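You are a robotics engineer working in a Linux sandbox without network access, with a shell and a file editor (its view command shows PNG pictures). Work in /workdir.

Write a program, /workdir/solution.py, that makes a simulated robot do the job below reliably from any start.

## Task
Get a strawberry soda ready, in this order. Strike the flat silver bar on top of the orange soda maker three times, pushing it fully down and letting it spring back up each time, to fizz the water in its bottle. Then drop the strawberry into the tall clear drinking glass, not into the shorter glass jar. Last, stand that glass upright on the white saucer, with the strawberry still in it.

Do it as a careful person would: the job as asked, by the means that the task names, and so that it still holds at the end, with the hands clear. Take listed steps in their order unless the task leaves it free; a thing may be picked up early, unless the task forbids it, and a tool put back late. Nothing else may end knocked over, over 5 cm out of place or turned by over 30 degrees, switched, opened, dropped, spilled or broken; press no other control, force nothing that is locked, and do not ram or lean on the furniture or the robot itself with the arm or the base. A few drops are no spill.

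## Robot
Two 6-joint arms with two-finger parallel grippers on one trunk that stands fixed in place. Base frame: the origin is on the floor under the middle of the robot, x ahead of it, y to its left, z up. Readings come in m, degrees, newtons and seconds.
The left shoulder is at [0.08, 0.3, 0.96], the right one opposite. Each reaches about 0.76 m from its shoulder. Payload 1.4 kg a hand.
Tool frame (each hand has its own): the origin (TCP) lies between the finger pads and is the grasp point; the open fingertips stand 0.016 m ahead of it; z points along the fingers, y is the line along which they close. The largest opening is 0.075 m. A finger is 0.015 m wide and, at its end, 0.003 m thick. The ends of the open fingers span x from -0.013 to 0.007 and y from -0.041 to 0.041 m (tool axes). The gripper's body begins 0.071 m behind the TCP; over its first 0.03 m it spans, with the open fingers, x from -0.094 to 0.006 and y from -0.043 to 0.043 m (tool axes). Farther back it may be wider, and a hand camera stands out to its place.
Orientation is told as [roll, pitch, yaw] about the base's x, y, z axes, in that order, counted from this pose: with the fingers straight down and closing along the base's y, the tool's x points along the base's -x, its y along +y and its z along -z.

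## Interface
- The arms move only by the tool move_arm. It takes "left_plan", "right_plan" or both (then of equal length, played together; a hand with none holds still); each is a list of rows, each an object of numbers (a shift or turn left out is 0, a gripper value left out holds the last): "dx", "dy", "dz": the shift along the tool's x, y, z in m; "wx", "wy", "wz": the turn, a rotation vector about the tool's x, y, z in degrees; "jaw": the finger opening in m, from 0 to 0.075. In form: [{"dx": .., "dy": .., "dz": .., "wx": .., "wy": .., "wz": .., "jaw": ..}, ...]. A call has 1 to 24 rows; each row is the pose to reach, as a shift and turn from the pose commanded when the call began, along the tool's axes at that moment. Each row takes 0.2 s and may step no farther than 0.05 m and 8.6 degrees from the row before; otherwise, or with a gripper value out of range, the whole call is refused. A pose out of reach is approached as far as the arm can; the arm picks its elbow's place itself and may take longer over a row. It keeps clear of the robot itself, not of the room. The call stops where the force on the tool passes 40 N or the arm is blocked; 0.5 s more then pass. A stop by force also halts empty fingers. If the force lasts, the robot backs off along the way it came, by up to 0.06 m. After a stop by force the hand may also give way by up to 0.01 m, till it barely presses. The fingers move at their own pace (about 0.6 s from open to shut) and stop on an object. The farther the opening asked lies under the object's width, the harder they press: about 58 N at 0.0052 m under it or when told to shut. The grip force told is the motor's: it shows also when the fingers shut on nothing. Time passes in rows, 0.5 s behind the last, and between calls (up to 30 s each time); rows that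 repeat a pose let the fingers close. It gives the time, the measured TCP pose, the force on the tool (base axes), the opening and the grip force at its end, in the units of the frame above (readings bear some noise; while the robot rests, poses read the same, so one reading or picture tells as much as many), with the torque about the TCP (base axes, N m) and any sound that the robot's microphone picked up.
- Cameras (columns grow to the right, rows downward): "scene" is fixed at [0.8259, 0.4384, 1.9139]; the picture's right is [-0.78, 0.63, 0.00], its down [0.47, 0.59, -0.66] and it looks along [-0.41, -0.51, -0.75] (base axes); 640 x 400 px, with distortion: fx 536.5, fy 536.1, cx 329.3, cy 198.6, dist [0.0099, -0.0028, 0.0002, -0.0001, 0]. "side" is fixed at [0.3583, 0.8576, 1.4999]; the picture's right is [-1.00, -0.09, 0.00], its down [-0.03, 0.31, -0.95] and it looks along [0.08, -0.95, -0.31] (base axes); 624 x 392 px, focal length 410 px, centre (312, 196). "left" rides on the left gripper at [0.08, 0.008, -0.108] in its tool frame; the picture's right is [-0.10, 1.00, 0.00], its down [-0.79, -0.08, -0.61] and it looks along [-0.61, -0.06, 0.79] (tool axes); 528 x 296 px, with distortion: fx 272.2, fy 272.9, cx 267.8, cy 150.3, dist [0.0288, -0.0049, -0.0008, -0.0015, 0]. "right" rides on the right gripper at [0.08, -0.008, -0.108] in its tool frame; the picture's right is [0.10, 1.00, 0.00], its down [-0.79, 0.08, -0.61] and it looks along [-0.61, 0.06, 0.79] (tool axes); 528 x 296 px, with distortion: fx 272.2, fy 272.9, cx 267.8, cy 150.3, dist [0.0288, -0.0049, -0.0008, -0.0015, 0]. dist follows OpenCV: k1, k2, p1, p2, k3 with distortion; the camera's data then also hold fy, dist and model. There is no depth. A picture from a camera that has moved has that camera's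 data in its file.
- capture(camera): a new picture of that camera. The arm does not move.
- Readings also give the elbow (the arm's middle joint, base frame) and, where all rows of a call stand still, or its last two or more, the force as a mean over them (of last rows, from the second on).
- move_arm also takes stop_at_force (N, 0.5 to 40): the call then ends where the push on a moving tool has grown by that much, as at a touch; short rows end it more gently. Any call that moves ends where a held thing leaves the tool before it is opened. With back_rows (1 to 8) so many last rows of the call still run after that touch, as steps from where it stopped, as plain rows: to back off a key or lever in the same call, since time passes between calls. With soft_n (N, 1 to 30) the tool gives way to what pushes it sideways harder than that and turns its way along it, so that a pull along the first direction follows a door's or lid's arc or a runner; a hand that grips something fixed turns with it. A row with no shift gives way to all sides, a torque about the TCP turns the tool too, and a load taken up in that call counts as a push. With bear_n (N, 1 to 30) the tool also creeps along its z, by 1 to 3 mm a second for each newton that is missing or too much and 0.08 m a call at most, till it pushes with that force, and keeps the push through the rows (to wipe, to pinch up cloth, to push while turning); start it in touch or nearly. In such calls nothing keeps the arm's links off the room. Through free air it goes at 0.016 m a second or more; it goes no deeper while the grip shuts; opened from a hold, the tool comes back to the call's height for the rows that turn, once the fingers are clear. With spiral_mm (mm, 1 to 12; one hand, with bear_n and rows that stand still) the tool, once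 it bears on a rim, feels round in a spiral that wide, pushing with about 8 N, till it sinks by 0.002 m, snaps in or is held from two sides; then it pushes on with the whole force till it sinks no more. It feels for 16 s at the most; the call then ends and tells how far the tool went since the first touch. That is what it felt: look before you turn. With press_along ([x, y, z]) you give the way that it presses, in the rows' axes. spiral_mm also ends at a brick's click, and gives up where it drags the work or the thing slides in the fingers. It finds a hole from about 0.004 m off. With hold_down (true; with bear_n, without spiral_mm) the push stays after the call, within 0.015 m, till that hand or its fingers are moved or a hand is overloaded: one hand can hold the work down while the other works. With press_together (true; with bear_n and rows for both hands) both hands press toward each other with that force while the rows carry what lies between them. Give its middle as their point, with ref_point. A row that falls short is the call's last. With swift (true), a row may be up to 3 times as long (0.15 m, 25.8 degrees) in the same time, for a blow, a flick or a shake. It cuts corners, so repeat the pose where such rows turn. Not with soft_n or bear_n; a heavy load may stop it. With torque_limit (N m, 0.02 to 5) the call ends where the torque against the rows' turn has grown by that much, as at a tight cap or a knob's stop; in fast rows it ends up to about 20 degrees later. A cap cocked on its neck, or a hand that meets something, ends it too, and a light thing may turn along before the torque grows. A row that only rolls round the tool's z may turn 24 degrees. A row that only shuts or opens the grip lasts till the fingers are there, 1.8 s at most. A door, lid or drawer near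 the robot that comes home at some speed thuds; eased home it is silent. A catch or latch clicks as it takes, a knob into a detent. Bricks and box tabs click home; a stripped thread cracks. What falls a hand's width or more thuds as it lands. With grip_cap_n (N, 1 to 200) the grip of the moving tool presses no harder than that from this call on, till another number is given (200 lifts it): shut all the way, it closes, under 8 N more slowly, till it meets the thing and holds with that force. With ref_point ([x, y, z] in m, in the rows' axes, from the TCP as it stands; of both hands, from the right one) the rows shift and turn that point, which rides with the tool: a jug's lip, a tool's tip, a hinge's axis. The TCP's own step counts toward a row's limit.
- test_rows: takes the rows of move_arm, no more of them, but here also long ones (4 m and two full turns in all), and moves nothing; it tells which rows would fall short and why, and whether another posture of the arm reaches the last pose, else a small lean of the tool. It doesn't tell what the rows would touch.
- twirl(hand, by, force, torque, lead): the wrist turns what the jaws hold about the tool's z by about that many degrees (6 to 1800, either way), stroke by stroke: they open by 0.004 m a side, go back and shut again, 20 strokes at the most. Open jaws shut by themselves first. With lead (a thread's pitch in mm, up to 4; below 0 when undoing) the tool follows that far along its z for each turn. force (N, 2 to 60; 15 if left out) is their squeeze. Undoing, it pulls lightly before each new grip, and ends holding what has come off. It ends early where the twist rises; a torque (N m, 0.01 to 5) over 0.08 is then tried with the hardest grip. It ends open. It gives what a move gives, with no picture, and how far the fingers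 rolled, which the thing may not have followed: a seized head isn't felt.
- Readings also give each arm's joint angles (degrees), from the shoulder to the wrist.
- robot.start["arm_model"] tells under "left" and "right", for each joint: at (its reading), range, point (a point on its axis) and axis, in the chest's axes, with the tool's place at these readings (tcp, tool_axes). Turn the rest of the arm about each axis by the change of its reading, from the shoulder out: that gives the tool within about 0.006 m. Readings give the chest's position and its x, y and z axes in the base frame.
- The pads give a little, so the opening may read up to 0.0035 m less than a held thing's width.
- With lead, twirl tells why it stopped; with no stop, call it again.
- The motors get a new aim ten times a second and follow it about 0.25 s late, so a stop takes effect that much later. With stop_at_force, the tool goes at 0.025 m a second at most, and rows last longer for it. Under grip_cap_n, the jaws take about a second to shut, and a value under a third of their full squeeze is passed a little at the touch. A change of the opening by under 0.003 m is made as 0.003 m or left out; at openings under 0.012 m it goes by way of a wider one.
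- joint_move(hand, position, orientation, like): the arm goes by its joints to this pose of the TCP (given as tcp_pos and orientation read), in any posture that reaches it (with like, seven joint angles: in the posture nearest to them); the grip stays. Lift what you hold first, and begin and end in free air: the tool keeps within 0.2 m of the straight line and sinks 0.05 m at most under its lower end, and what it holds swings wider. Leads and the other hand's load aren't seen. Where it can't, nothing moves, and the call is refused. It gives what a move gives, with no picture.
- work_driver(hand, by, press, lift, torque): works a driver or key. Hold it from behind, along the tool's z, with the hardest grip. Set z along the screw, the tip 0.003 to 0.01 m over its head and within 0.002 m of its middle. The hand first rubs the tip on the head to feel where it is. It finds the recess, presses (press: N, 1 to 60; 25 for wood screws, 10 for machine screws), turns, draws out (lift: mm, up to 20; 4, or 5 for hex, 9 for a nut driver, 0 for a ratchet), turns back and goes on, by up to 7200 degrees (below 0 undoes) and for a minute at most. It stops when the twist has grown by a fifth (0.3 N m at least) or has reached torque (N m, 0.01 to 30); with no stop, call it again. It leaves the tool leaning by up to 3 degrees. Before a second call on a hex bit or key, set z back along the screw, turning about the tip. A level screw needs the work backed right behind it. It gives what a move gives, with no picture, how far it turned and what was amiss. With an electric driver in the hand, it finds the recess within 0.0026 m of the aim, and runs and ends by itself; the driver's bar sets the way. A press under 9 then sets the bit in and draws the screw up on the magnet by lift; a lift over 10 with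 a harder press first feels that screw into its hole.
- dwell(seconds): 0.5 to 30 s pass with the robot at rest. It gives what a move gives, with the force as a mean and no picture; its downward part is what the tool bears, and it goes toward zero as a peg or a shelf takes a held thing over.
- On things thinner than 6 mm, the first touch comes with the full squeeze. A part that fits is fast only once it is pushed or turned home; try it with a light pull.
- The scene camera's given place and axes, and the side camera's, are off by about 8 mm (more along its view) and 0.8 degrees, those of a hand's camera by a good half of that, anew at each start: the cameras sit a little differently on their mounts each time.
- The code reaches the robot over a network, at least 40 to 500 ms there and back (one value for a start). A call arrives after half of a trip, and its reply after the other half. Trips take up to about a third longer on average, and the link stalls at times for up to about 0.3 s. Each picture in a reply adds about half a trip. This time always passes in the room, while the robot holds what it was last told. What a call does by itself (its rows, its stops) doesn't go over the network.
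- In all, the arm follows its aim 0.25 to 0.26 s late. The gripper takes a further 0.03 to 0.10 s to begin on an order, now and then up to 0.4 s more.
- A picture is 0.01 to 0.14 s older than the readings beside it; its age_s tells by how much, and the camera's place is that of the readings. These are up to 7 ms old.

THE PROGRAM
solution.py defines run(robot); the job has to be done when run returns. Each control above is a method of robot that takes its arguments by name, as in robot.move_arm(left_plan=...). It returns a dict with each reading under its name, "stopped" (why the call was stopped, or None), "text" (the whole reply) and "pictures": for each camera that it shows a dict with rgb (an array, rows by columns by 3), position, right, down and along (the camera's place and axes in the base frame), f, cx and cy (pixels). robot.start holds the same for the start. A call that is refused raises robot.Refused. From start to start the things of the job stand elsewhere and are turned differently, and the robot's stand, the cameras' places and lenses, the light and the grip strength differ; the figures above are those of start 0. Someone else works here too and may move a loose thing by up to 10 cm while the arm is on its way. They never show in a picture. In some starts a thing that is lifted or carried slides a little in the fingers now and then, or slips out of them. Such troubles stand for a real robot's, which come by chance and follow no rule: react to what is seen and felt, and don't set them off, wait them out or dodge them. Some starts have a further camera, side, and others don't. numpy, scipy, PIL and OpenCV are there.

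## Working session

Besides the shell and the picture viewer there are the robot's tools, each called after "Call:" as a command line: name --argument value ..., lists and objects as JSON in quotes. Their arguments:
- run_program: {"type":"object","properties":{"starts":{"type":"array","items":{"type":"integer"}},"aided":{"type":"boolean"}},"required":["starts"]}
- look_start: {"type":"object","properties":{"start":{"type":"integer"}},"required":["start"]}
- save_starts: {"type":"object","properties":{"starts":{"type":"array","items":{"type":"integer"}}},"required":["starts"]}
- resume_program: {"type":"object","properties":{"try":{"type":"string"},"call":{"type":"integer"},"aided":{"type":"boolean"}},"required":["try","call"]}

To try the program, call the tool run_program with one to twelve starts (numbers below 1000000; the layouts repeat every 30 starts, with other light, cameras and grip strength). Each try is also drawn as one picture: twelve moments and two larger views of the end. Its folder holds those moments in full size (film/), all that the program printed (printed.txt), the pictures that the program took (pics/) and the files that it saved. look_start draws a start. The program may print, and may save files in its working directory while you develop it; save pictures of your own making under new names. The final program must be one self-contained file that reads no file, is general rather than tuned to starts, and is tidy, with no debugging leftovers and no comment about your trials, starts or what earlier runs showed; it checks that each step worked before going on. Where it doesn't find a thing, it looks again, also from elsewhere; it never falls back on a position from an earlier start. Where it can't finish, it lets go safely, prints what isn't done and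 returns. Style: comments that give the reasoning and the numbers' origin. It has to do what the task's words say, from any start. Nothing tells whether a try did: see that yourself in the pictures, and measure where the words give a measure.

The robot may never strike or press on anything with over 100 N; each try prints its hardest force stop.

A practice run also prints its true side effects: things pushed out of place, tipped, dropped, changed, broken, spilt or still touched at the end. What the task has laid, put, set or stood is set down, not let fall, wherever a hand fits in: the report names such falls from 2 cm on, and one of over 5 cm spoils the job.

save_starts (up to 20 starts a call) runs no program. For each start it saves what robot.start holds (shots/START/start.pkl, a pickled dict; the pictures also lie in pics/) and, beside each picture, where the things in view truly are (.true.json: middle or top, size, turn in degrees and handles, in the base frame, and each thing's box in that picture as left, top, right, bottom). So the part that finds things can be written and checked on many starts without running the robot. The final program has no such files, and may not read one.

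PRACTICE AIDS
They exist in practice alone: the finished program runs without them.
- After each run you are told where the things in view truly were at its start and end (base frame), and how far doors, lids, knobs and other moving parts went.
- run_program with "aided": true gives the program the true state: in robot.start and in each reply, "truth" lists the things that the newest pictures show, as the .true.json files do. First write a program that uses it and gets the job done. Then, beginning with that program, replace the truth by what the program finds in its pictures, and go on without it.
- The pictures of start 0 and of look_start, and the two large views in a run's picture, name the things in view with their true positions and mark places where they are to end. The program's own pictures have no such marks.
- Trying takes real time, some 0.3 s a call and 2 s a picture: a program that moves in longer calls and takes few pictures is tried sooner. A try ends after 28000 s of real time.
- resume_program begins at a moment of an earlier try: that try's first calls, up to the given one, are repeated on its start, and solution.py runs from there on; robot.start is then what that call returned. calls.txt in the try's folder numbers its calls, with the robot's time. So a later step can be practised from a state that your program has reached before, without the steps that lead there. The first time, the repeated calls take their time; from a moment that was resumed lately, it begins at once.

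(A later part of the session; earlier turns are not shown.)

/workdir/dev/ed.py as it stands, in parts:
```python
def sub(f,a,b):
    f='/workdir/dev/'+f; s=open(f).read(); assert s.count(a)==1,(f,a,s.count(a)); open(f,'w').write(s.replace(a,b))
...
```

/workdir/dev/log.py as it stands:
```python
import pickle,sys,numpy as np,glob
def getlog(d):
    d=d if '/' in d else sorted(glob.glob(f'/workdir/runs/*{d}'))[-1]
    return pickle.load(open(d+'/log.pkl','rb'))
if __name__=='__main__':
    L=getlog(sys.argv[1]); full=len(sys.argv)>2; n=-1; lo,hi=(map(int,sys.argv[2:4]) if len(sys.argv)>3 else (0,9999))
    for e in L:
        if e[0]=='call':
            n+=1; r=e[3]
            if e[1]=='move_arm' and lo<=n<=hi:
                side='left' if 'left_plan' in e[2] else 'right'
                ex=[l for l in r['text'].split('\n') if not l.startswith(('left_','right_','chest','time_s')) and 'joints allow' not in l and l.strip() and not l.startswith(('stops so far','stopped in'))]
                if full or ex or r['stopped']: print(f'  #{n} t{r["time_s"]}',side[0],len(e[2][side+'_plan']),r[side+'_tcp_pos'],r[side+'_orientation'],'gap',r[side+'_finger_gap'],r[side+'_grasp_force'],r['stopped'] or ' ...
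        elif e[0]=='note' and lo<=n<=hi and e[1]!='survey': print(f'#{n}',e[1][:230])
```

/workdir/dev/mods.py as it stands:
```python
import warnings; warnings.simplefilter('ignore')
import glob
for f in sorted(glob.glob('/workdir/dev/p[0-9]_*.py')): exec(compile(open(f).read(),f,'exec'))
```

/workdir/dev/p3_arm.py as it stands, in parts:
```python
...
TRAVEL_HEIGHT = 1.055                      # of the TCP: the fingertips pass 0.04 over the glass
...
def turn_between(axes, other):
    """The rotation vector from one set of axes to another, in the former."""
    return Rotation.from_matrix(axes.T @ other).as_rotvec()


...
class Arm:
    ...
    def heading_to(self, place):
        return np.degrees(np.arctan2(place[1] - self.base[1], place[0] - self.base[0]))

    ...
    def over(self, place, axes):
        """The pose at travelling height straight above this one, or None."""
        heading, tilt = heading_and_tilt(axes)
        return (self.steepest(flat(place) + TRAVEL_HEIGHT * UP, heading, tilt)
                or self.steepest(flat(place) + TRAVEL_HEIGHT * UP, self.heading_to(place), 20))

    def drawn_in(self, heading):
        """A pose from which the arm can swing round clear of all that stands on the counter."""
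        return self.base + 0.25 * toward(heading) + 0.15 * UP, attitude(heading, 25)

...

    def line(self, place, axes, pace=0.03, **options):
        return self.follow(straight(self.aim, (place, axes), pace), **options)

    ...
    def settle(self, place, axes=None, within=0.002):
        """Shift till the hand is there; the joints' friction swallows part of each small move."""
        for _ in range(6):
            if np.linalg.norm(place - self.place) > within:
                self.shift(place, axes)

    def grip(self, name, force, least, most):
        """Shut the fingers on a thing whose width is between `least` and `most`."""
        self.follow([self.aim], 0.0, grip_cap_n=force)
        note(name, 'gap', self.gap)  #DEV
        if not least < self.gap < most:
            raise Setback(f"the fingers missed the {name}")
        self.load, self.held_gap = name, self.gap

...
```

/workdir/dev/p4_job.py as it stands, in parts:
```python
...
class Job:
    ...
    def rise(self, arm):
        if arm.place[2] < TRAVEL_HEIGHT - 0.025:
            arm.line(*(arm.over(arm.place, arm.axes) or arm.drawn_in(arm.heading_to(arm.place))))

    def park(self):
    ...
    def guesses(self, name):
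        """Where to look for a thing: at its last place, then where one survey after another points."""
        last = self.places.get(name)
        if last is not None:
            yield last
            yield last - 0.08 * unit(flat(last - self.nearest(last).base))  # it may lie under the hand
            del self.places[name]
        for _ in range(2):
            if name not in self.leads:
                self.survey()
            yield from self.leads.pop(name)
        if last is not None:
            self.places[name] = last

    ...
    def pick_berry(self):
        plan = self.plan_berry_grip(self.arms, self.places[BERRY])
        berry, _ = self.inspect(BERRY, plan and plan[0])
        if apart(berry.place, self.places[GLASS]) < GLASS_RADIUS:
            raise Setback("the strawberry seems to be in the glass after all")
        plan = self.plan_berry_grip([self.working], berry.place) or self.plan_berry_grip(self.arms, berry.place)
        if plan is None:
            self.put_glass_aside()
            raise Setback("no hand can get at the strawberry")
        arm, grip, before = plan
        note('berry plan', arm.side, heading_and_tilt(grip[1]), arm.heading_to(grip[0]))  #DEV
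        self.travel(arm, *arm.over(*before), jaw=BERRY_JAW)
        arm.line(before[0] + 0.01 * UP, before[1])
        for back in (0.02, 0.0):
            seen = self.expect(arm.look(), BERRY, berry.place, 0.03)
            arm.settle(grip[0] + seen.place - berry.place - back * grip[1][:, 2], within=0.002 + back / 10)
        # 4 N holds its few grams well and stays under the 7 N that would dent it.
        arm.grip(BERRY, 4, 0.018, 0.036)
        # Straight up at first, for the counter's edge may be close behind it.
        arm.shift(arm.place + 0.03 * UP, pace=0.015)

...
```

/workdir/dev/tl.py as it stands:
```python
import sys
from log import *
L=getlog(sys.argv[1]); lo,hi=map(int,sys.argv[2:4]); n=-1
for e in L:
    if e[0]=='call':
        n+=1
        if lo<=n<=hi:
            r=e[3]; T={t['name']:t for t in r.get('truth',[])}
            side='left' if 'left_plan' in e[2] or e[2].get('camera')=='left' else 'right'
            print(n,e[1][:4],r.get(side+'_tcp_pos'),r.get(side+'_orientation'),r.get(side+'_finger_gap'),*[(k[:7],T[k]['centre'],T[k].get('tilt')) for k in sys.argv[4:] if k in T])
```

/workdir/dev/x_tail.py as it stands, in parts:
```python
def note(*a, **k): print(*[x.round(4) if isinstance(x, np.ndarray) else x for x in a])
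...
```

```bash
cd /workdir/dev && cat > t50.py <<'EOF'
import sys,glob
from log import *
for d in sorted(glob.glob('/workdir/runs/02[01]_*')):
    L=getlog(d); calls=[e for e in L if e[0]=='call']; out=[]
    # overhead of a call: from ordinary moves
    ov=[]
    for a,b in zip(calls,calls[1:]):
        if b[1]=='move_arm' and a[1]=='move_arm' and not b[2].get('swift') and not b[3]['stopped'] and 'grip_cap_n' not in b[2]:
            rows=len(b[2].get('left_plan') or b[2].get('right_plan')); ov.append(b[3]['time_s']-a[3]['time_s']-0.2*rows-0.5)
    o=np.percentile(ov,25)
    for a,b in zip(calls,calls[1:]):
        if b[2].get('swift'):
            rows=len(b[2].get('left_plan') or b[2].get('right_plan'))
            out.append(f"{rows}r {'B' if b[3]['stopped'] else '-'} {b[3]['time_s']-a[3]['time_s']-o-0.5:.2f}")
    print(d.split('/')[-1], f'{o:.2f}', out)
L=getlog('/workdir/runs/021_start34'); calls=[e for e in L if e[0]=='call']; print(calls[48][3]['text'])
EOF
python3 t50.py; python3 log.py 021_start43 82 145 | cut -c1-190
```

```text
020_start1 0.10 ['3r - 0.70', '3r - 0.60', '3r - 0.70']
020_start12 0.30 ['3r B 1.20', '3r B 1.10', '3r - 0.60', '1r - 0.40']
020_start15 0.20 ['3r B 1.10', '3r B 1.10', '3r B 1.10']
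020_start2 0.10 ['3r - 0.60', '3r B 1.10', '3r - 0.60', '1r - 0.20']
020_start26 0.20 ['3r B 1.20', '3r B 1.20', '3r B 1.10']
020_start28 0.20 ['3r - 0.60', '3r - 0.60', '3r - 0.60']
020_start29 0.23 ['3r - 0.67', '3r B 1.37', '3r - 0.67', '1r B 0.77']
020_start3 0.40 ['3r B 1.20', '3r B 1.20', '3r - 0.90', '1r - 0.20']
021_start34 0.10 ['3r B 1.20', '3r B 1.20', '3r B 1.00']
021_start35 0.20 ['3r B 1.20', '3r - 0.80', '1r B 0.70', '3r B 1.20']
021_start37 0.30 ['3r - 0.80', '3r - 0.60', '3r - 0.70']
021_start38 0.10 ['3r B 1.10', '3r B 1.40', '3r - 0.60', '1r B 0.70']
021_start40 0.10 ['3r - 0.60', '3r - 0.70', '3r - 0.70']
021_start43 0.10 ['3r - 0.60', '3r - 0.60', '3r B 1.30']
time_s: 92.0
left_tcp_pos: [0.6944, 0.1717, 1.2746]
left_orientation: [177.6, -54.3, 169.5]
left_force: [-2.6, 0.5, -0.5]
left_wrist_torque: [0.04, 0.06, 0.02]
left_finger_gap: 0.02
left_grasp_force: 0.1
left_joint angles: [10.9, 35.8, 0.0, 68.9, -50.4, 87.9, -0.2]
left_elbow: [0.2311, 0.2671, 1.1741]
right_tcp_pos: [0.2661, -0.4442, 1.1088]
right_orientation: [-0.1, -25.0, -34.8]
right_force: [0.4, 0.2, 1.8]
right_wrist_torque: [-0.02, 0.02, 0.02]
right_finger_gap: 0.075
right_grasp_force: 0.1
right_joint angles: [-34.9, -10.7, 0.0, 84.6, 81.1, 90.1, -0.1]
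right_elbow: [0.0359, -0.283, 1.219]
left joints allow a turn about the tool's z of: [110.0, -110.0]
chest position: [0.0, 0.0001, 0.9601]
chest axes: [[1.0, 0.0, 0.0002], [0.0, 1.0, 0.0], [-0.0002, 0.0, 1.0]]
heard: click
stops so far: 1
stopped in row 3 (left hand): the arm was blocked (hand on something outside); the commanded pose is now the measured one
  #82 t126.4 r 1 [0.4179, 0.0174, 0.9147] [0.9, -16.5, 41.1] gap 0.0496 0.0  
#82 SETBACK forced lay
  #83 t127.2 r 1 [0.4179, 0.0174, 0.9147] [0.9, -16.5, 41.1] gap 0.0496 0.1  
  #84 t128.3 r 2 [0.4151, 0.012, 0.9327] [0.9, -15.4, 41.0] gap 0.0496 0.0  
  #85 t129.7 r 4 [0.4073, 0.0067, 1.0381] [1.1, -25.6, 40.8] gap 0.0496 0.1  
  #86 t131.5 r 6 [0.3673, -0.1534, 1.0521] [0.2, -11.0, 25.2] gap 0.0748 0.0  
#87 glass [[[0.4450, -0.1180, 0.8830], 0.6000, 0.9300], [[0.4850, -0.1100, 0.8890], 0.2800, 0.7800]] true [0.441, -0.123, 0.945]
  #88 t133.9 r 4 [0.3371, -0.0522, 1.053] [1.0, -15.8, 40.9] gap 0.0748 0.1  
#89 strawberry [[[0.4240, 0.0270, 0.8880], 0.7700, 1.0000]] true [0.423, 0.02, 0.905]
#89 berry plan right [41.9781, 20.0000] 41.9781
  #90 t135.4 r 3 [0.4, 0.0068, 1.0474] [1.2, -26.2, 41.0] gap 0.0586 0.2  
  #91 t136.8 r 4 [0.396, 0.0067, 0.9537] [0.9, -17.1, 41.4] gap 0.0496 0.1  
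#92 strawberry [[[0.4270, 0.0290, 0.8830], 0.7400, 1.0000]] true [0.423, 0.02, 0.905]
  #93 t138.2 r 3 [0.4139, 0.02, 0.9161] [0.8, -16.2, 41.6] gap 0.0496 0.0  
  #94 t139.0 r 1 [0.4212, 0.0236, 0.9209] [0.7, -16.9, 41.7] gap 0.0496 0.0  
#95 strawberry [[[0.4290, 0.0270, 0.8830], 0.7000, 1.0000]] true [0.423, 0.02, 0.905]
  #96 t140.0 r 1 [0.4261, 0.025, 0.9101] [0.8, -17.3, 41.7] gap 0.0496 0.1  
  #97 t140.9 r 1 [0.426, 0.0249, 0.9099] [1.0, -17.8, 41.6] gap 0.0496 0.0  
  #98 t141.7 r 1 [0.426, 0.0247, 0.909] [1.4, -18.2, 41.5] gap 0.0496 0.1  
  #99 t142.5 r 1 [0.4258, 0.0245, 0.9087] [1.5, -18.8, 41.4] gap 0.0496 0.0  
  #100 t143.3 r 1 [0.4259, 0.0244, 0.9085] [1.7, -19.2, 41.4] gap 0.0496 0.0  
  #101 t144.2 r 1 [0.4258, 0.0244, 0.9082] [1.8, -19.4, 41.3] gap 0.0496 0.0  
  #102 t149.8 r 1 [0.4256, 0.0246, 0.9082] [1.8, -19.4, 41.4] gap 0.047 3.6  
#102 strawberry gap 0.0470
#102 SETBACK the fingers missed the strawberry
  #103 t151.1 r 1 [0.4259, 0.0243, 0.9082] [1.7, -19.4, 41.4] gap 0.0502 0.1  
  #104 t152.1 r 2 [0.426, 0.0234, 0.91] [1.7, -19.4, 41.4] gap 0.0502 0.7  
  #105 t153.8 r 5 [0.4171, 0.0159, 1.0507] [1.1, -26.4, 41.6] gap 0.0502 0.1  
  #106 t155.8 r 7 [0.37, -0.1524, 1.0524] [0.1, -11.3, 25.2] gap 0.0751 0.0  
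#107 glass [[[0.4460, -0.1190, 0.8780], 0.6200, 0.9400], [[0.4800, -0.1100, 0.8970], 0.2800, 0.7900]] true [0.441, -0.123, 0.945]
  #108 t158.1 r 4 [0.3462, -0.0459, 1.0542] [0.7, -16.3, 41.0] gap 0.0751 0.0  
#109 strawberry [[[0.4220, 0.0250, 0.8910], 0.7700, 1.0000]] true [0.423, 0.02, 0.905]
#109 berry plan right [41.9636, 20.0000] 41.9636
  #110 t160.1 r 3 [0.4001, 0.0069, 1.0493] [1.2, -26.5, 41.1] gap 0.051 0.1  
  #111 t161.5 r 4 [0.3937, 0.0049, 0.957] [1.1, -16.9, 41.4] gap 0.051 0.1  
#112 strawberry [[[0.4260, 0.0280, 0.8840], 0.7300, 1.0000]] true [0.423, 0.02, 0.905]
  #113 t163.0 r 3 [0.4127, 0.0191, 0.9177] [1.0, -16.1, 41.6] gap 0.051 0.1  
  #114 t163.8 r 1 [0.4209, 0.0223, 0.9228] [0.9, -16.7, 41.6] gap 0.051 0.0  
#115 strawberry [[[0.4290, 0.0270, 0.8830], 0.7100, 1.0000]] true [0.423, 0.02, 0.905]
  #116 t165.1 r 2 [0.4254, 0.0253, 0.9099] [0.9, -17.2, 41.6] gap 0.051 0.1  
  #117 t165.9 r 1 [0.4256, 0.0251, 0.9096] [1.4, -17.6, 41.5] gap 0.051 0.0  
  #118 t166.7 r 1 [0.4259, 0.025, 0.909] [1.8, -17.8, 41.5] gap 0.051 0.1  
  #119 t167.5 r 1 [0.4259, 0.0249, 0.9085] [1.8, -18.3, 41.5] gap 0.051 0.1  
  #120 t168.3 r 1 [0.4257, 0.0246, 0.9084] [1.8, -18.7, 41.4] gap 0.051 0.1  
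  #121 t169.2 r 1 [0.4255, 0.0247, 0.9082] [1.8, -19.1, 41.4] gap 0.051 0.1  
  #122 t174.8 r 1 [0.4257, 0.0247, 0.908] [1.8, -19.1, 41.4] gap 0.0487 4.8  
#122 strawberry gap 0.0487
#122 SETBACK the fingers missed the strawberry
  #123 t176.6 r 1 [0.4231, 0.0235, 0.9104] [2.0, -18.5, 41.5] gap 0.0502 0.1  
  #124 t177.6 r 2 [0.4237, 0.0222, 0.9098] [1.8, -18.3, 41.5] gap 0.0502 0.0  
  #125 t179.2 r 5 [0.4152, 0.017, 1.0411] [1.3, -29.0, 41.6] gap 0.0502 0.1  
  #126 t181.0 r 6 [0.3703, -0.1535, 1.0515] [0.2, -11.2, 25.2] gap 0.0751 0.0  
#127 glass [[[0.4480, -0.1170, 0.8790], 0.6000, 0.9300], [[0.4820, -0.1080, 0.8940], 0.2700, 0.7700]] true [0.441, -0.123, 0.945]
  #128 t183.4 r 4 [0.3455, -0.0465, 1.0523] [0.8, -16.1, 41.0] gap 0.0751 0.1  
#129 strawberry [[[0.4220, 0.0260, 0.8900], 0.7600, 1.0000]] true [0.423, 0.02, 0.905]
#129 berry plan right [42.0030, 20.0000] 42.0030
  #130 t185.6 r 3 [0.3998, 0.009, 1.0488] [1.0, -26.5, 41.4] gap 0.051 0.0  
  #131 t187.0 r 4 [0.3949, 0.0064, 0.9546] [0.9, -16.9, 41.5] gap 0.051 0.1  
#132 strawberry [[[0.4270, 0.0290, 0.8830], 0.7400, 1.0000]] true [0.423, 0.02, 0.905]
  #133 t188.5 r 3 [0.4127, 0.02, 0.9171] [0.8, -16.3, 41.4] gap 0.051 0.1  
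  #134 t189.4 r 1 [0.4216, 0.0236, 0.9212] [0.7, -16.8, 41.4] gap 0.051 0.1  
#135 strawberry [[[0.4290, 0.0260, 0.8840], 0.6900, 1.0000]] true [0.423, 0.02, 0.905]
  #136 t190.4 r 1 [0.4257, 0.0241, 0.9099] [0.8, -17.2, 41.5] gap 0.051 0.0  
  #137 t191.2 r 1 [0.4256, 0.0241, 0.9097] [0.9, -17.7, 41.4] gap 0.051 0.0  
  #138 t192.1 r 1 [0.426, 0.0238, 0.9092] [1.2, -18.1, 41.3] gap 0.051 0.1  
  #139 t192.9 r 1 [0.4257, 0.024, 0.909] [1.2, -18.3, 41.3] gap 0.051 0.0  
  #140 t193.8 r 1 [0.4249, 0.0242, 0.9088] [1.4, -19.0, 41.4] gap 0.051 0.0  
  #141 t194.6 r 1 [0.4256, 0.0238, 0.9083] [1.6, -19.0, 41.2] gap 0.051 0.0  
  #142 t200.2 r 1 [0.4253, 0.0242, 0.9083] [1.8, -19.0, 41.2] gap 0.0487 4.6  
#142 strawberry gap 0.0487
#142 SETBACK the fingers missed the strawberry
  #143 t202.3 r 1 [0.4243, 0.0242, 0.9102] [2.0, -19.0, 41.3] gap 0.0499 0.0  ["right hand out of reach, approached as far as the arm can: row 1 (row 1: the arm can't take that pose from thi
  #144 t203.4 r 2 [0.4245, 0.0222, 0.9099] [2.1, -21.6, 41.4] gap 0.0499 0.1  
  #145 t205.0 r 4 [0.4257, 0.018, 1.0122] [0.2, -30.9, 42.0] gap 0.0499 0.0  
```

```bash
cd /workdir/dev && python3 log.py 021_start38 175 225 | grep -v "^  #" | cut -c1-200; python3 tl.py 021_start38 175 225 'water glass' | cut -c1-150 | tail -30
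```

```text
#175 glass gap 0.0658
#176 watch 0.0000 [0.0491, 0.0, 0.0359] 0.0658
#179 watch 0.0005 [0.0487, 0.0, 0.0356] 0.0658
#182 watch 0.0002 [0.0486, 0.0, 0.0355] 0.0658
#184 watch -0.0012 [0.0495, 0.0, 0.0362] 0.0658
#186 watch 0.0008 [0.0489, 0.0, 0.0357] 0.0658
#188 watch 0.0005 [0.0485, 0.0, 0.0355] 0.0658
#192 lower 0.0128 [0.0106, -0.0012, 0.0109] [30.9000, 55.7000] 0.0656
#193 lower 0.0126 [0.0098, -0.0019, 0.0041] [30.8000, 55.7000] 0.0656
#194 lower 0.0124 [0.008, -0.0029, -0.0027] [30.8654, 55.8002] 0.0656
#195 lower 0.0123 [0.0061, -0.0043, -0.0096] [30.8656, 55.9002] 0.0656
#202 glass [[[0.5640, -0.0110, 0.8940], 0.6400, 1.0000], [[0.5640, -0.0110, 0.8940], 0.6400, 1.0000]] true [0.565, -0.001, 0.945]
#202 in glass? 0.0067 0.7851
#204 saucer [[[0.5630, 0.2050, 0.8860], 0.5200, 1.0000], [[0.5580, 0.2400, 0.8940], 0.1000, 0.9200]] true [0.564, 0.209, 0.902]
#207 saucer [[[0.5650, 0.2110, 0.8900], 0.4700, 0.7300], [[0.6420, 0.3050, 0.8870], 0.2100, 0.8800]] true [0.564, 0.209, 0.902]
#210 glass [[[0.5660, -0.0110, 0.8940], 0.6300, 1.0000], [[0.5660, -0.0110, 0.8940], 0.6300, 1.0000]] true [0.565, -0.001, 0.945]
#213 glass [[[0.5690, -0.0050, 0.8950], 0.7200, 1.0000], [[0.5650, -0.0040, 0.9160], 0.4300, 0.9500]] true [0.565, -0.001, 0.945]
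#217 glass [[[0.5690, -0.0020, 0.8950], 0.7000, 1.0000], [[0.5670, -0.0010, 0.9070], 0.5100, 0.9600]] true [0.565, -0.001, 0.945]
#220 glass [[[0.5690, -0.0010, 0.8950], 0.7100, 1.0000], [[0.6730, -0.1050, 0.9140], 0.4800, 1.0000]] true [0.565, -0.001, 0.945]
#222 glass gap 0.0672
#223 watch 0.0000 [0.0476, 0.0, 0.0367] 0.0672
196 move [0.5651, 0.0013, 0.9588] [0.1, -56.0, 30.9] 0.075 ('water g', [0.565, -0.001, 0.945], 0)
197 move [0.5058, -0.0368, 0.9459] [-0.2, -54.4, 31.0] 0.075 ('water g', [0.565, -0.001, 0.945], 0)
198 move [0.5047, -0.0361, 1.0471] [-0.1, -53.5, 31.3] 0.075 ('water g', [0.565, -0.001, 0.945], 0)
199 move [0.2752, -0.17, 1.11] [-0.2, -25.1, 31.3] 0.075 ('water g', [0.565, -0.001, 0.945], 0)
200 move [0.2664, -0.4426, 1.11] [-0.5, -24.9, -33.8] 0.075 ('water g', [0.565, -0.001, 0.945], 0)
201 move [0.4342, 0.0735, 1.0542] [-1.5, -26.8, -29.6] 0.075 ('water g', [0.565, -0.001, 0.945], 0)
202 capt None None None ('water g', [0.565, -0.001, 0.945], 0)
203 move [0.4577, 0.2201, 1.0524] [-0.5, -16.5, -10.9] 0.075 ('water g', [0.565, -0.001, 0.945], 0)
204 capt None None None ('water g', [0.565, -0.001, 0.945], 0)
205 move [0.4822, 0.2178, 1.0483] [-0.2, -50.6, -10.9] 0.075 ('water g', [0.565, -0.001, 0.945], 0)
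206 move [0.4762, 0.2195, 0.9634] [-0.1, -51.6, -10.9] 0.075 ('water g', [0.565, -0.001, 0.945], 0)
207 capt None None None ('water g', [0.565, -0.001, 0.945], 0)
208 move [0.4674, 0.2197, 1.0483] [-0.2, -47.3, -11.0] 0.075 ('water g', [0.565, -0.001, 0.945], 0)
209 move [0.4381, 0.0651, 1.0518] [-1.2, -26.7, -30.9] 0.075 ('water g', [0.565, -0.001, 0.945], 0)
210 capt None None None ('water g', [0.565, -0.001, 0.945], 0)
211 move [0.5023, 0.0255, 1.0403] [-2.0, -50.3, -30.3] 0.075 ('water g', [0.565, -0.001, 0.945], 0)
212 move [0.4966, 0.0254, 0.958] [-1.9, -51.7, -30.4] 0.075 ('water g', [0.565, -0.001, 0.945], 0)
213 capt None None None ('water g', [0.565, -0.001, 0.945], 0)
214 move [0.5168, 0.0179, 0.953] [-2.2, -51.7, -30.0] 0.075 ('water g', [0.565, -0.001, 0.945], 0)
215 move [0.5214, 0.0218, 0.9568] [-2.2, -51.8, -29.8] 0.075 ('water g', [0.565, -0.001, 0.945], 0)
216 move [0.5207, 0.0214, 0.9565] [-2.2, -51.7, -29.9] 0.075 ('water g', [0.565, -0.001, 0.945], 0)
217 capt None None None ('water g', [0.565, -0.001, 0.945], 0)
218 move [0.5326, 0.0154, 0.9579] [-2.2, -51.9, -29.8] 0.075 ('water g', [0.565, -0.001, 0.945], 0)
219 move [0.5337, 0.0149, 0.9567] [-2.2, -51.8, -29.8] 0.075 ('water g', [0.565, -0.001, 0.945], 0)
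220 capt None None None ('water g', [0.565, -0.001, 0.945], 0)
221 move [0.5674, -0.0044, 0.9548] [-2.2, -51.9, -29.8] 0.075 ('water g', [0.565, -0.001, 0.945], 0)
222 move [0.5686, -0.0036, 0.955] [-1.9, -51.6, -30.1] 0.0672 ('water g', [0.565, -0.002, 0.947], 4)
223 capt None None None ('water g', [0.565, -0.002, 0.947], 4)
224 move [0.5662, -0.0007, 0.9845] [-0.9, -48.9, -30.9] 0.067 ('water g', [0.562, 0.001, 0.976], 5)
225 move [0.5687, -0.0031, 0.9903] [-0.3, -50.1, -31.4] 0.067 ('water g', [0.566, 0.0, 0.98], 4)
```

```bash
cd /workdir/dev && cat > t51.py <<'EOF'
import sys,glob,re,os
from log import *
for d in sorted(glob.glob('/workdir/runs/01[5-9]_*')+glob.glob('/workdir/runs/02*_*')):
    if not os.path.exists(d+'/log.pkl'): continue
    L=getlog(d); n=-1; last=None; k=0; zs=[]
    for e in L:
        if e[0]=='call':
            n+=1; r=e[3]; k+=1
            if e[1]=='move_arm':
                side='left' if 'left_plan' in e[2] else 'right'; zs.append(r[side+'_tcp_pos'][2]); o=r[side+'_orientation']
        if e[0]=='spot' and e[1]=='strawberry' and e[3]: last=e[3][0]['place']; k=0; zs=[]
        if e[0]=='note' and e[1].startswith('strawberry gap'):
            print(d.split('/')[-1], n, e[1][11:], 'est z %.4f'%last[2], 'tcp z %.4f'%zs[-1], 'over %.1f'%(1000*(zs[-1]-last[2])), 'moves',k-1,'tilt',o[1])
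EOF
python3 t51.py | awk '{print $1,$4,$7,$10,$12,$14,$16}' | column -c 200
```

```text
bash: column: command not found
```

```bash
cd /workdir/dev && python3 t51.py | awk '{print $1,$4,$7,$10,$12,$14,$16}' | paste - - 
```

```text
020_start1 0.0255 0.8987 0.9178 19.1 3 -40.0	020_start12 0.0256 0.8918 0.9092 17.4 3 -16.3
020_start15 0.0254 0.8920 0.9094 17.4 2 -35.0	020_start2 0.0246 0.8920 0.9125 20.5 4 -16.6
020_start26 0.0255 0.8982 0.9174 19.2 1 -20.4	020_start28 0.0244 0.8949 0.9116 16.7 6 -30.4
020_start29 0.0243 0.8911 0.9129 21.8 5 -16.0	020_start3 0.0253 0.8938 0.9118 18.0 1 -17.0
021_start34 0.0245 0.8879 0.9069 19.0 2 -16.7	021_start34 0.0242 0.8936 0.9100 16.4 4 -48.3
021_start35 0.0246 0.8858 0.9045 18.7 2 -16.8	021_start35 0.0246 0.8892 0.9066 17.4 2 -16.9
021_start37 0.0245 0.8909 0.9101 19.2 1 -36.0	021_start37 0.0252 0.8921 0.9106 18.5 6 -30.9
021_start38 0.0240 0.8977 0.9195 21.8 5 -24.7	021_start38 0.0245 0.8966 0.9132 16.6 1 -20.0
021_start40 0.0255 0.8929 0.9125 19.6 1 -30.5	021_start40 0.0244 0.8923 0.9127 20.4 6 -28.3
021_start43 0.0252 0.8958 0.9124 16.6 6 -16.4	021_start43 0.0470 0.8833 0.9082 24.9 6 -19.4
021_start43 0.0487 0.8827 0.9080 25.3 6 -19.1	021_start43 0.0487 0.8836 0.9083 24.7 6 -19.0
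021_start43 0.0217 0.8853 0.9088 23.5 6 -23.5	
```

```bash
cd /workdir/dev && python3 show.py 021_start43 92 95 && python3 log.py 021_start43 145 182 | grep -v "^  #" | cut -c1-160; python3 log.py 021_start43 55 82 | cut -c1-130
```

```text
#147 glass [[[0.4460, -0.1640, 0.8800], 0.6000, 0.8300], [[0.4460, -0.1640, 0.8790], 0.6000, 0.8300]] true [0.44, -0.168, 0.945]
#150 glass [[[0.4450, -0.1640, 0.8820], 0.6600, 0.9400], [[0.4450, -0.1640, 0.8820], 0.6600, 0.9400]] true [0.44, -0.168, 0.945]
#153 strawberry [[[0.4280, 0.0320, 0.8820], 0.7700, 1.0000]] true [0.423, 0.02, 0.905]
#153 berry plan right [42.0091, 20.0000] 42.0091
#157 strawberry [[[0.4270, 0.0280, 0.8860], 0.6700, 1.0000]] true [0.423, 0.02, 0.905]
#160 strawberry [[[0.4260, 0.0280, 0.8850], 0.6700, 1.0000]] true [0.423, 0.02, 0.905]
#167 strawberry gap 0.0217
#171 glass [[[0.4470, -0.1750, 0.8770], 0.5100, 0.7300], [[0.4790, -0.1740, 0.8870], 0.2200, 0.5600]] true [0.439, -0.179, 0.945]
#173 glass [[[0.4480, -0.1740, 0.8900], 0.4800, 0.7000], [[0.4480, -0.1740, 0.8900], 0.4800, 0.7000]] true [0.439, -0.179, 0.945]
#178 glass [[[0.4440, -0.1750, 0.8850], 0.6800, 0.9400], [[0.4460, -0.1740, 0.8800], 0.6700, 0.9400]] true [0.439, -0.179, 0.945]
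#178 in glass? 0.0076 0.7410
#181 glass [[[0.4440, -0.1740, 0.8860], 0.7300, 0.9400], [[0.4450, -0.1740, 0.8850], 0.7200, 0.9400]] true [0.439, -0.179, 0.945]
#181 in glass? 0.0081 0.7404
#181 SETBACK forced aside
  #55 t95.0 r 2 [0.6009, -0.0278, 1.2967] [-178.0, -83.4, -154.7] gap 0.02 0.1  
  #56 t96.2 r 3 [0.5373, -0.0608, 1.2852] [-2.6, -86.8, 29.7] gap 0.02 0.0  
  #57 t98.8 r 10 [0.2807, -0.1903, 1.1156] [-0.2, -21.2, 27.0] gap 0.02 0.1  
  #58 t99.6 r 1 [0.2809, -0.1932, 1.1159] [-0.2, -21.3, 26.2] gap 0.02 0.0  
  #59 t101.2 r 4 [0.3646, -0.1535, 1.054] [-0.2, -11.2, 25.9] gap 0.0745 0.1  
#60 glass [[[0.4440, -0.1180, 0.8880], 0.6100, 0.9200], [[0.4450, -0.1170, 0.8800], 0.6100, 0.9300]] true [0.441, -0.123, 0.945]
  #61 t104.3 r 7 [0.2546, -0.0016, 1.0562] [1.8, -16.4, 55.4] gap 0.0745 0.0  
#62 strawberry [[[0.3160, 0.0930, 0.8980], 0.7900, 1.0000]] true [0.322, 0.092, 0.905]
#62 berry plan right [56.9142, 20.0000] 56.9142
  #63 t105.8 r 3 [0.2992, 0.072, 1.0535] [2.0, -22.1, 55.8] gap 0.0496 0.0  
  #64 t107.0 r 3 [0.2924, 0.0705, 0.9593] [1.9, -16.3, 56.1] gap 0.0496 0.1  
#65 strawberry [[[0.3180, 0.0930, 0.8970], 0.7800, 1.0000]] true [0.322, 0.092, 0.905]
  #66 t108.2 r 2 [0.3065, 0.0817, 0.9383] [1.8, -16.4, 55.9] gap 0.0496 0.0  
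  #67 t109.0 r 1 [0.3128, 0.0843, 0.9361] [1.7, -16.7, 55.9] gap 0.0496 0.1  
#68 strawberry [[[0.3200, 0.0920, 0.8960], 0.7800, 1.0000]] true [0.322, 0.092, 0.905]
  #69 t110.2 r 2 [0.3184, 0.0908, 0.9205] [1.8, -17.2, 56.2] gap 0.0496 0.0  
  #70 t111.1 r 1 [0.3181, 0.0885, 0.9131] [1.8, -16.8, 56.2] gap 0.0496 0.1  
  #71 t111.9 r 1 [0.318, 0.0871, 0.912] [1.8, -16.5, 56.2] gap 0.0496 0.1  
  #72 t112.7 r 1 [0.3193, 0.0895, 0.9182] [1.7, -17.1, 56.2] gap 0.0496 0.0  
  #73 t113.5 r 1 [0.3193, 0.0895, 0.9182] [1.7, -17.1, 56.2] gap 0.0496 0.1  
  #74 t114.4 r 1 [0.3172, 0.0888, 0.9146] [1.7, -16.6, 56.3] gap 0.0496 0.1  
  #75 t116.8 r 1 [0.3157, 0.0878, 0.9124] [2.1, -16.4, 56.3] gap 0.0252 3.5  
#75 strawberry gap 0.0252
  #76 t118.7 r 3 [0.3188, 0.0893, 0.9434] [2.1, -16.9, 56.1] gap 0.0235 16.6  
  #77 t120.2 r 4 [0.3105, 0.084, 1.0478] [2.2, -23.4, 56.0] gap 0.0226 6.1  
  #78 t121.7 r 4 [0.3968, 0.0036, 1.0512] [1.3, -21.9, 41.3] gap 0.0226 6.1  
  #79 t123.1 r 4 [0.3908, 0.0004, 0.939] [1.0, -15.9, 41.3] gap 0.0226 6.3  
  #80 t124.2 r 2 [0.4126, 0.0173, 0.9169] [1.0, -16.3, 41.1] gap 0.0226 5.5  
  #81 t125.0 r 1 [0.4186, 0.0166, 0.9144] [0.9, -16.4, 41.1] gap 0.0226 6.1  
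  #82 t126.4 r 1 [0.4179, 0.0174, 0.9147] [0.9, -16.5, 41.1] gap 0.0496 0.0  
#82 SETBACK forced lay
```

View /workdir/dev/o.png

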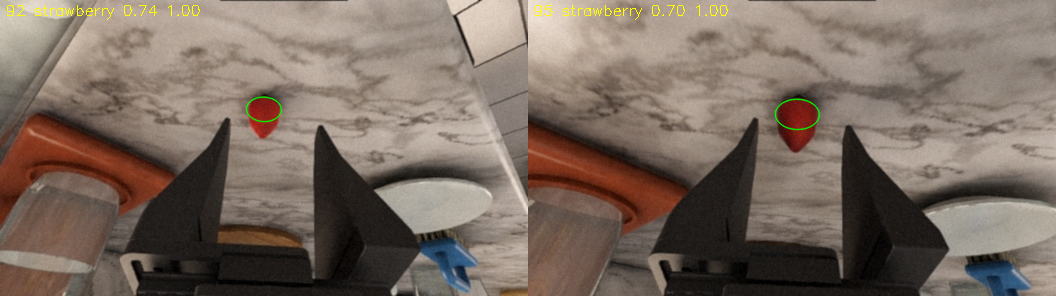

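```bash
cd /workdir/dev && python3 log.py 021_start43 145 175 | grep "^  #" | cut -c1-170; cat > t52.py <<'EOF'
import sys,glob,re,os
from log import *
for d in sorted(glob.glob('/workdir/runs/02*_*')):
    if not os.path.exists(d+'/log.pkl'): continue
    L=getlog(d); n=-1; on=0; out=[]
    for e in L:
        if e[0]=='call':
            n+=1; r=e[3]
            if e[1]=='move_arm':
                side='left' if 'left_plan' in e[2] else 'right'; cur=f"{r[side+'_finger_gap']*1000:.1f}/{r[side+'_grasp_force']}"
                if on: 
                    if r[side+'_finger_gap']>0.034: on=0
                    else: out.append(cur)
        if e[0]=='note' and e[1].startswith('strawberry gap'): on=1; out+=['|',cur]
    print(d.split('/')[-1],' '.join(out)[:230])
EOF
python3 t52.py
```

```text
  #145 t205.0 r 4 [0.4257, 0.018, 1.0122] [0.2, -30.9, 42.0] gap 0.0499 0.0  
  #146 t206.8 r 6 [0.3832, -0.1517, 1.0162] [0.3, -15.0, 25.2] gap 0.0751 0.1  
  #148 t208.6 r 1 [0.3837, -0.1548, 1.0159] [0.1, -14.8, 25.2] gap 0.0751 0.0  
  #149 t209.7 r 2 [0.3761, -0.1915, 1.0169] [0.0, -14.7, 19.8] gap 0.0751 0.1  
  #151 t211.5 r 1 [0.3764, -0.1955, 1.017] [0.0, -14.4, 19.8] gap 0.0751 0.1  
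  #152 t213.3 r 6 [0.3549, -0.0449, 1.0179] [0.3, -20.0, 41.0] gap 0.0751 0.0  
  #154 t214.5 r 1 [0.355, -0.0483, 1.0135] [0.1, -19.4, 41.1] gap 0.0751 0.1  
  #155 t216.5 r 3 [0.4173, 0.0143, 1.0205] [-0.1, -30.3, 41.9] gap 0.0484 0.1  
  #156 t217.9 r 4 [0.4175, 0.0152, 0.9195] [-0.2, -20.4, 41.9] gap 0.0484 0.1  
  #158 t218.9 r 1 [0.4191, 0.0184, 0.9215] [-0.2, -20.2, 42.0] gap 0.0484 0.1  
  #159 t219.7 r 1 [0.4203, 0.0206, 0.9254] [-0.2, -20.4, 42.1] gap 0.0484 0.1  
  #161 t220.9 r 2 [0.4242, 0.0272, 0.9107] [-0.1, -20.6, 42.1] gap 0.0481 0.1  
  #162 t222.3 r 1 [0.4253, 0.0259, 0.9109] [-0.5, -21.0, 42.2] gap 0.051 0.1  
  #163 t223.1 r 1 [0.4251, 0.026, 0.9105] [-0.5, -21.5, 42.2] gap 0.051 0.0  
  #164 t223.9 r 1 [0.425, 0.0257, 0.9102] [-0.5, -22.2, 42.2] gap 0.051 0.1  
  #165 t224.8 r 1 [0.4246, 0.0257, 0.91] [-0.5, -22.8, 42.2] gap 0.051 0.1  
  #166 t225.6 r 1 [0.4243, 0.026, 0.9098] [-0.5, -23.2, 42.2] gap 0.051 0.1  
  #167 t228.4 r 1 [0.4189, 0.0325, 0.9088] [1.7, -23.5, 41.6] gap 0.0217 5.8  
  #168 t229.6 r 3 [0.416, 0.0251, 0.9157] [0.5, -21.2, 41.7] gap 0.0215 5.2  
  #169 t231.0 r 4 [0.4172, 0.0216, 1.0098] [0.1, -30.3, 41.5] gap 0.0215 5.1  
  #170 t233.2 r 7 [0.4003, -0.1843, 1.0163] [0.1, -15.3, 19.4] gap 0.0215 5.7  
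  #172 t235.2 r 2 [0.445, -0.181, 1.028] [0.0, -24.5, 17.9] gap 0.0215 5.4  
  #174 t237.0 r 1 [0.4395, -0.1825, 1.0321] [0.0, -23.7, 18.0] gap 0.0215 5.5  
  #175 t237.8 r 1 [0.434, -0.1831, 1.0447] [0.0, -24.2, 18.1] gap 0.0215 5.7  
020_start1 | 25.5/3.2 25.5/2.6 25.5/2.4 25.5/2.3 25.5/2.7 25.5/2.8 25.5/2.4 25.5/3.4 25.5/3.1
020_start12 | 25.6/2.6 25.6/3.3 25.6/3.1 25.6/2.3 25.6/2.8 25.6/3.1 25.6/2.7 25.6/2.3 25.6/2.5 25.6/2.9 25.6/3.5 25.6/2.4 25.6/2.2
020_start15 | 25.4/2.9 25.4/2.6 25.4/2.4 25.4/2.5 25.4/3.0 25.4/2.8 25.4/3.1 25.4/2.8 25.4/2.7 25.4/2.8
020_start2 | 24.6/5.6 24.6/4.9 24.6/5.1 24.6/5.9 24.6/5.9 24.6/5.7 24.6/5.7 24.6/5.8 24.6/5.4 24.6/5.6 24.6/5.7 24.6/5.7 24.6/5.5 24.6/5.3 24.6/5.5 24.6/5.7 24.6/5.3
020_start26 | 25.5/2.4 25.5/2.8 25.5/3.0 25.5/2.7 25.5/2.5 25.5/3.0 25.5/2.5 25.5/2.4 25.5/2.8
020_start28 | 24.4/6.8 24.4/6.5 24.2/5.2 24.4/6.2 24.4/6.3 24.4/6.9 24.4/5.9 24.4/6.4
020_start29 | 24.3/7.6 24.3/7.3 24.3/7.7 24.3/7.6 24.3/7.7 24.3/7.7 24.3/7.9 24.3/7.5 24.3/7.4 24.3/7.8 24.3/7.7 24.3/7.8 24.3/7.6 24.3/7.6 24.3/7.2
020_start3 | 25.3/3.2 25.3/3.7 25.3/3.3 25.3/3.1 25.2/3.6 25.1/2.0 25.2/2.6 25.2/1.9 25.2/2.6 25.2/2.1 25.2/2.3 25.2/1.9
021_start34 | 24.5/6.2 24.5/6.2 24.5/6.4 24.5/6.1 24.5/5.7 24.5/6.4 24.5/6.6 | 24.2/6.5 24.2/6.8 24.2/7.1 24.2/7.0 24.2/6.5 24.2/7.2 24.2/7.2 24.2/7.2 24.2/6.9 24.2/7.1 24.2/6.5 24.2/7.1 24.2/6.8
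021_start35 | 24.6/6.1 23.7/11.9 24.4/6.8 24.4/7.9 24.4/7.7 24.4/7.2 24.4/6.6 | 24.6/5.4 24.6/5.8 24.6/5.3 24.6/5.4 24.6/5.6 24.6/5.6 24.6/5.8 24.6/5.4 24.6/5.9
021_start37 | 24.5/5.9 24.5/6.2 24.5/6.0 24.5/6.0 24.5/6.8 24.5/6.0 | 25.2/3.7 25.2/3.1 25.2/3.8 25.2/3.0 25.2/3.5 25.2/3.5 25.2/3.4 25.2/3.8
021_start38 | 24.0/5.0 24.1/5.4 24.1/5.5 24.1/5.4 24.1/5.8 24.1/5.2 | 24.5/6.5 24.5/6.6 23.6/6.2 23.6/5.5 23.6/5.4 23.6/5.9 23.6/5.9
021_start40 | 25.5/2.5 25.5/2.4 25.5/2.9 25.3/2.5 25.3/2.5 25.3/2.7 | 24.4/6.9 24.2/5.3 23.7/6.5 23.7/7.6 23.7/6.5 23.7/7.5 23.5/5.1 23.5/5.3 23.5/5.2 23.5/6.4 23.5/5.6 23.5/5.6 23.5/5.4
021_start43 | 25.2/3.5 23.5/16.6 22.6/6.1 22.6/6.1 22.6/6.3 22.6/5.5 22.6/6.1 | 47.0/3.6 | 48.7/4.8 | 48.7/4.6 | 21.7/5.8 21.5/5.2 21.5/5.1 21.5/5.7 21.5/5.4 21.5/5.5 21.5/5.7
```

```bash
cd /workdir/dev && cat > t53.py <<'EOF'
import sys,glob,re,os
from log import *
L=getlog('/workdir/runs/021_start43'); calls=[e for e in L if e[0]=='call']
print(calls[143][2]); print(calls[143][3]['text'].split('chest axes')[1]); print(calls[143][3]['right_joint angles'])
for d in sorted(glob.glob('/workdir/runs/0*_*')):
    if not os.path.exists(d+'/log.pkl'): continue
    try: L=getlog(d)
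    except Exception: continue
    calls=[e for e in L if e[0]=='call']
    for n,c in enumerate(calls):
        if 'out of reach' in c[3].get('text',''): print(d.split('/')[-1],n,[l for l in c[3]['text'].split('\n') if 'out of reach' in l][0][:330])
EOF
python3 t53.py | tail -30
```

```text
{'right_plan': [{'dx': 0.0, 'dy': 0.0, 'dz': 0.0, 'wx': 0.0, 'wy': 0.0, 'wz': 0.0, 'jaw': 0.05}]}
: [[1.0, 0.0, 0.0], [0.0, 1.0, 0.0], [0.0, 0.0, 1.0]]
stops so far: 1
[41.0, 42.6, 0.0, 61.7, 56.7, 87.9, -0.3]
008_start4 164 left hand out of reach, approached as far as the arm can: row 3 (row 3: the arm is stretched; short by 0.008 m and 0.0 degrees)
010_start5 49 right hand out of reach, approached as far as the arm can: row 4 (row 4: the arm is stretched; short by 0.008 m and 0.0 degrees)
010_start5 52 right hand out of reach, approached as far as the arm can: row 3 (row 3: the arm is stretched; short by 0.014 m and 1.0 degrees)
010_start6 47 left hand out of reach, approached as far as the arm can: row 3 (row 3: the arm is stretched; short by 0.02 m and 1.0 degrees)
010_start6 48 left hand out of reach, approached as far as the arm can: row 1 (row 1: the arm is stretched; short by 0.009 m and 0.0 degrees)
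012_start19 224 right hand out of reach, approached as far as the arm can: row 14 (row 14: joint 4 at its end (1 is at the shoulder); short by 0.014 m and 2.0 degrees)
012_start20 129 left hand out of reach, approached as far as the arm can: row 1 (row 1: the arm can't take that pose from this posture; short by 0.0 m and 3.0 degrees)
012_start22 64 left hand out of reach, approached as far as the arm can: row 5 (row 5: the arm is stretched; short by 0.007 m and 2.0 degrees)
014_start22 61 left hand out of reach, approached as far as the arm can: row 5 (row 5: the arm is stretched; short by 0.005 m and 2.0 degrees)
020_start12 74 left hand out of reach, approached as far as the arm can: row 2 (row 2: joint 4 at its end (1 is at the shoulder); short by 0.008 m and 0.0 degrees)
021_start40 171 right hand out of reach, approached as far as the arm can: row 1 (row 1: the arm can't take that pose from this posture; short by 0.0 m and 3.0 degrees)
021_start43 143 right hand out of reach, approached as far as the arm can: row 1 (row 1: the arm can't take that pose from this posture; short by 0.0 m and 3.0 degrees)
```

```bash
cd /workdir/dev && cat > t54.py <<'EOF'
import sys,glob,re,os
from log import *
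from scipy.spatial.transform import Rotation as R
FD=np.diag([-1.,1,-1])
def pose(r,s): return np.array(r[s+'_tcp_pos']), R.from_euler('xyz',r[s+'_orientation'],degrees=True).as_matrix()@FD
def offs(d,reset):
    L=getlog(d); calls=[e for e in L if e[0]=='call']
    aim={s:pose(calls[0][3],s) for s in('left','right')}; out=[]
    for n,c in enumerate(calls):
        if c[1]!='move_arm': continue
        s='left' if 'left_plan' in c[2] else 'right'; row=c[2][s+'_plan'][-1]; p,a=aim[s]
        aim[s]=(p+a@[row['dx'],row['dy'],row['dz']], a@R.from_rotvec([row['wx'],row['wy'],row['wz']],degrees=True).as_matrix())
        oor='out of reach' in c[3]['text']
        if c[3]['stopped'] or (oor and reset): aim[s]=pose(c[3],s)
        m=pose(c[3],s)
        out.append((n,s,aim[s][0]-m[0],m[0],oor or bool(c[3]['stopped']),c[3][s+'_finger_gap'],c[3][s+'_grasp_force']))
    return out
if __name__=='__main__':
    for run,k in (('020_start12',74),('021_start40',171),('021_start43',143),('014_start22',61),('012_start19',224)):
        for reset in (True,False):
            o=offs('/workdir/runs/'+run,reset); s=[x[1] for x in o if x[0]==k][0]
            f=lambda sel:(np.mean([x[2] for x in sel],0)*1000).round().tolist() if sel else None
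            hi=[x for x in o if x[1]==s and x[3][2]>1.0 and x[6]<15]
            print(run,'reset' if reset else 'keep ', 'first',f([x for x in hi if x[0]<40]),'before',f([x for x in hi if k-40<x[0]<k]),'after',f([x for x in hi if k<x[0]<k+50]))
    A=[];B=[]
    for d in sorted(glob.glob('/workdir/runs/02*_*')):
        o=offs(d,True)
        for s in('left','right'):
            clean=True
            for x in o:
                if x[1]!=s: continue
                if x[4]: clean=False
                if 1.0<x[3][2]<1.15 and x[6]<15: (A if clean else B).append(x[2]*1000)
    for X in (A,B): print(len(X),np.percentile(X,[0,1,10,50,90,99,100],axis=0).round().T)
EOF
python3 t54.py
```

```text
020_start12 reset first [-0.0, 0.0, 1.0] before [1.0, 0.0, -1.0] after [-1.0, 1.0, 9.0]
020_start12 keep  first [-0.0, 0.0, 1.0] before [1.0, 0.0, -1.0] after [11.0, -2.0, 18.0]
021_start40 reset first [0.0, 0.0, 1.0] before [-2.0, 1.0, -0.0] after [6.0, 4.0, 20.0]
021_start40 keep  first [0.0, 0.0, 1.0] before [-2.0, 1.0, -0.0] after [5.0, 3.0, 12.0]
021_start43 reset first [1.0, 0.0, 1.0] before [9.0, 6.0, 5.0] after [-1.0, 4.0, 39.0]
021_start43 keep  first [1.0, 0.0, 1.0] before [9.0, 6.0, 5.0] after [15.0, 12.0, 14.0]
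014_start22 reset first [0.0, -1.0, 1.0] before [3.0, -3.0, -17.0] after [-1.0, -2.0, 1.0]
014_start22 keep  first [0.0, -1.0, 1.0] before [3.0, -3.0, -17.0] after [-13.0, 6.0, 11.0]
012_start19 reset first [-1.0, 1.0, 0.0] before [1.0, -2.0, 2.0] after [3.0, 6.0, -4.0]
012_start19 keep  first [-1.0, 1.0, 0.0] before [1.0, -2.0, 2.0] after [5.0, -9.0, -20.0]
606 [[-5. -4. -2.  0.  3.  5.  8.]
 [-6. -4. -2. -0.  2.  3.  5.]
 [-5. -4. -2.  1.  4. 10. 14.]]
279 [[ -5.  -4.  -1.   8.  11.  14.  15.]
 [ -6.  -5.  -2.   1.   5.   8.   9.]
 [-17. -16.  -9.   3.  22.  43.  46.]]
```

```bash
cd /workdir/dev && sed -e 's/out.append((n,s,aim\[s\]\[0\]-m\[0\]/out.append((n,s,R.from_matrix(m[1].T@aim[s][1]).as_rotvec(degrees=True)\/1000/' t54.py > t55.py && python3 t55.py | tail -6
```

```text
606 [[-1. -0. -0.  0.  0.  1.  1.]
 [-2. -1. -1. -0.  0.  1.  1.]
 [-1. -1. -0.  0.  0.  1.  1.]]
279 [[-3. -3. -1. -0.  1.  2.  3.]
 [-5. -5. -4. -3. -0.  0.  2.]
 [-2. -2. -1.  0.  1.  2.  3.]]
```

```bash
cd /workdir/dev && for f in p0_head p1_vis p2_find p3_arm p4_job; do cp $f.py old/${f}_c7.py; done && cat ed.py && python3 - <<'EOF'
from ed import *
sub('p3_arm.py','''    def line(self, place, axes, pace=0.03, **options):''','''    def hang_free(self):
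        """In free air a hand rests within 0.008 and 0.025 rad of its aim; any more is our error since a stop."""
        turn = Rotation.from_rotvec(np.clip(turn_between(self.axes, self.aim[1]), -0.025, 0.025))
        self.aim = self.place + np.clip(self.aim[0] - self.place, -0.008, 0.008), self.axes @ turn.as_matrix()

    def line(self, place, axes, pace=0.03, **options):''')
sub('p4_job.py','''        if arm.place[2] < TRAVEL_HEIGHT - 0.025:
            arm.line(*(arm.over(arm.place, arm.axes) or arm.drawn_in(arm.heading_to(arm.place))))
''','''        for _ in range(2):
            if arm.place[2] < TRAVEL_HEIGHT - 0.025:
                arm.line(*(arm.over(arm.place, arm.axes) or arm.drawn_in(arm.heading_to(arm.place))))
            arm.hang_free()
''')
sub('p4_job.py','''            arm.settle(grip[0] + seen.place - berry.place - back * grip[1][:, 2], within=0.002 + back / 10)
''','''            goal, sag = grip[0] + seen.place - berry.place - back * grip[1][:, 2], arm.aim[0] - arm.place
            arm.settle(goal, within=0.002 + back / 10)
        if arm.place[2] > goal[2] and arm.aim[0][2] - arm.place[2] < sag[2] - 0.012:
            # The aim has sunk but the hand hasn't: its tips are on the counter, too tight to shut gently.
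            goal[2] = arm.place[2] + 0.004
            arm.line(arm.place + sag, arm.aim[1])
            arm.settle(goal)
            note('SETBACK (eased off the counter)', arm.place - goal)  #DEV
''')
EOF
cat > t56.py <<'EOF'
from t54 import *
for d in sorted(glob.glob('/workdir/runs/02*_*')):
    L=getlog(d); n=-1; o={x[0]:x for x in offs(d,True)}; cap=None
    for e in L:
        if e[0]=='call':
            n+=1
            if e[1]=='capture': cap=n
        if e[0]=='note' and e[1].startswith('strawberry gap'):
            print(d.split('/')[-1],n,e[1][11:],'sag',[round(o[k][2][2]*1000) for k in range(cap-1,n) if k in o])
EOF
python3 t56.py
```

```text
def sub(f,a,b):
    f='/workdir/dev/'+f; s=open(f).read(); assert s.count(a)==1,(f,a,s.count(a)); open(f,'w').write(s.replace(a,b))
def between(f,a,b,new):
    f='/workdir/dev/'+f; s=open(f).read(); assert s.count(a)==1,(f,a,s.count(a)); i=s.index(a); j=s.index(b,i+1) if b else len(s); open(f,'w').write(s[:i]+new+s[j:])
020_start1 79 gap 0.0255 sag [-5, -3, 0, 0]
020_start12 73 gap 0.0256 sag [5, 8, 6, 6]
020_start15 94 gap 0.0254 sag [-3, -2, -1]
020_start2 75 gap 0.0246 sag [4, -1, 2, 4, 4]
020_start26 76 gap 0.0255 sag [-4, -5]
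020_start28 84 gap 0.0244 sag [-1, -4, -7, -8, -5, -3, 0]
020_start29 95 gap 0.0243 sag [4, -1, 1, 4, 6, 6]
020_start3 69 gap 0.0253 sag [-3, -3]
021_start34 75 gap 0.0245 sag [2, -3, -2]
021_start34 103 gap 0.0242 sag [6, 6, 6, 5, 5]
021_start35 74 gap 0.0246 sag [4, -1, 0]
021_start35 97 gap 0.0246 sag [5, 1, 2]
021_start37 71 gap 0.0245 sag [-5, -5]
021_start37 96 gap 0.0252 sag [-9, -8, -6, -5, -5, -4, -3]
021_start38 78 gap 0.0240 sag [-5, -3, -1, 1, 3, 4]
021_start38 98 gap 0.0245 sag [-5, -6]
021_start40 82 gap 0.0255 sag [-5, -6]
021_start40 110 gap 0.0244 sag [3, -13, -24, -25, -26, -27, -29]
021_start43 75 gap 0.0252 sag [4, 0, 3, 7, 5, 2, 4]
021_start43 102 gap 0.0470 sag [8, 2, -5, -10, -15, -20, -25]
021_start43 122 gap 0.0487 sag [7, 0, -7, -13, -19, -24, -29]
021_start43 142 gap 0.0487 sag [8, 2, -4, -9, -15, -20, -24]
021_start43 167 gap 0.0217 sag [34, 29, 24, 19, 14, 10, 5]
```

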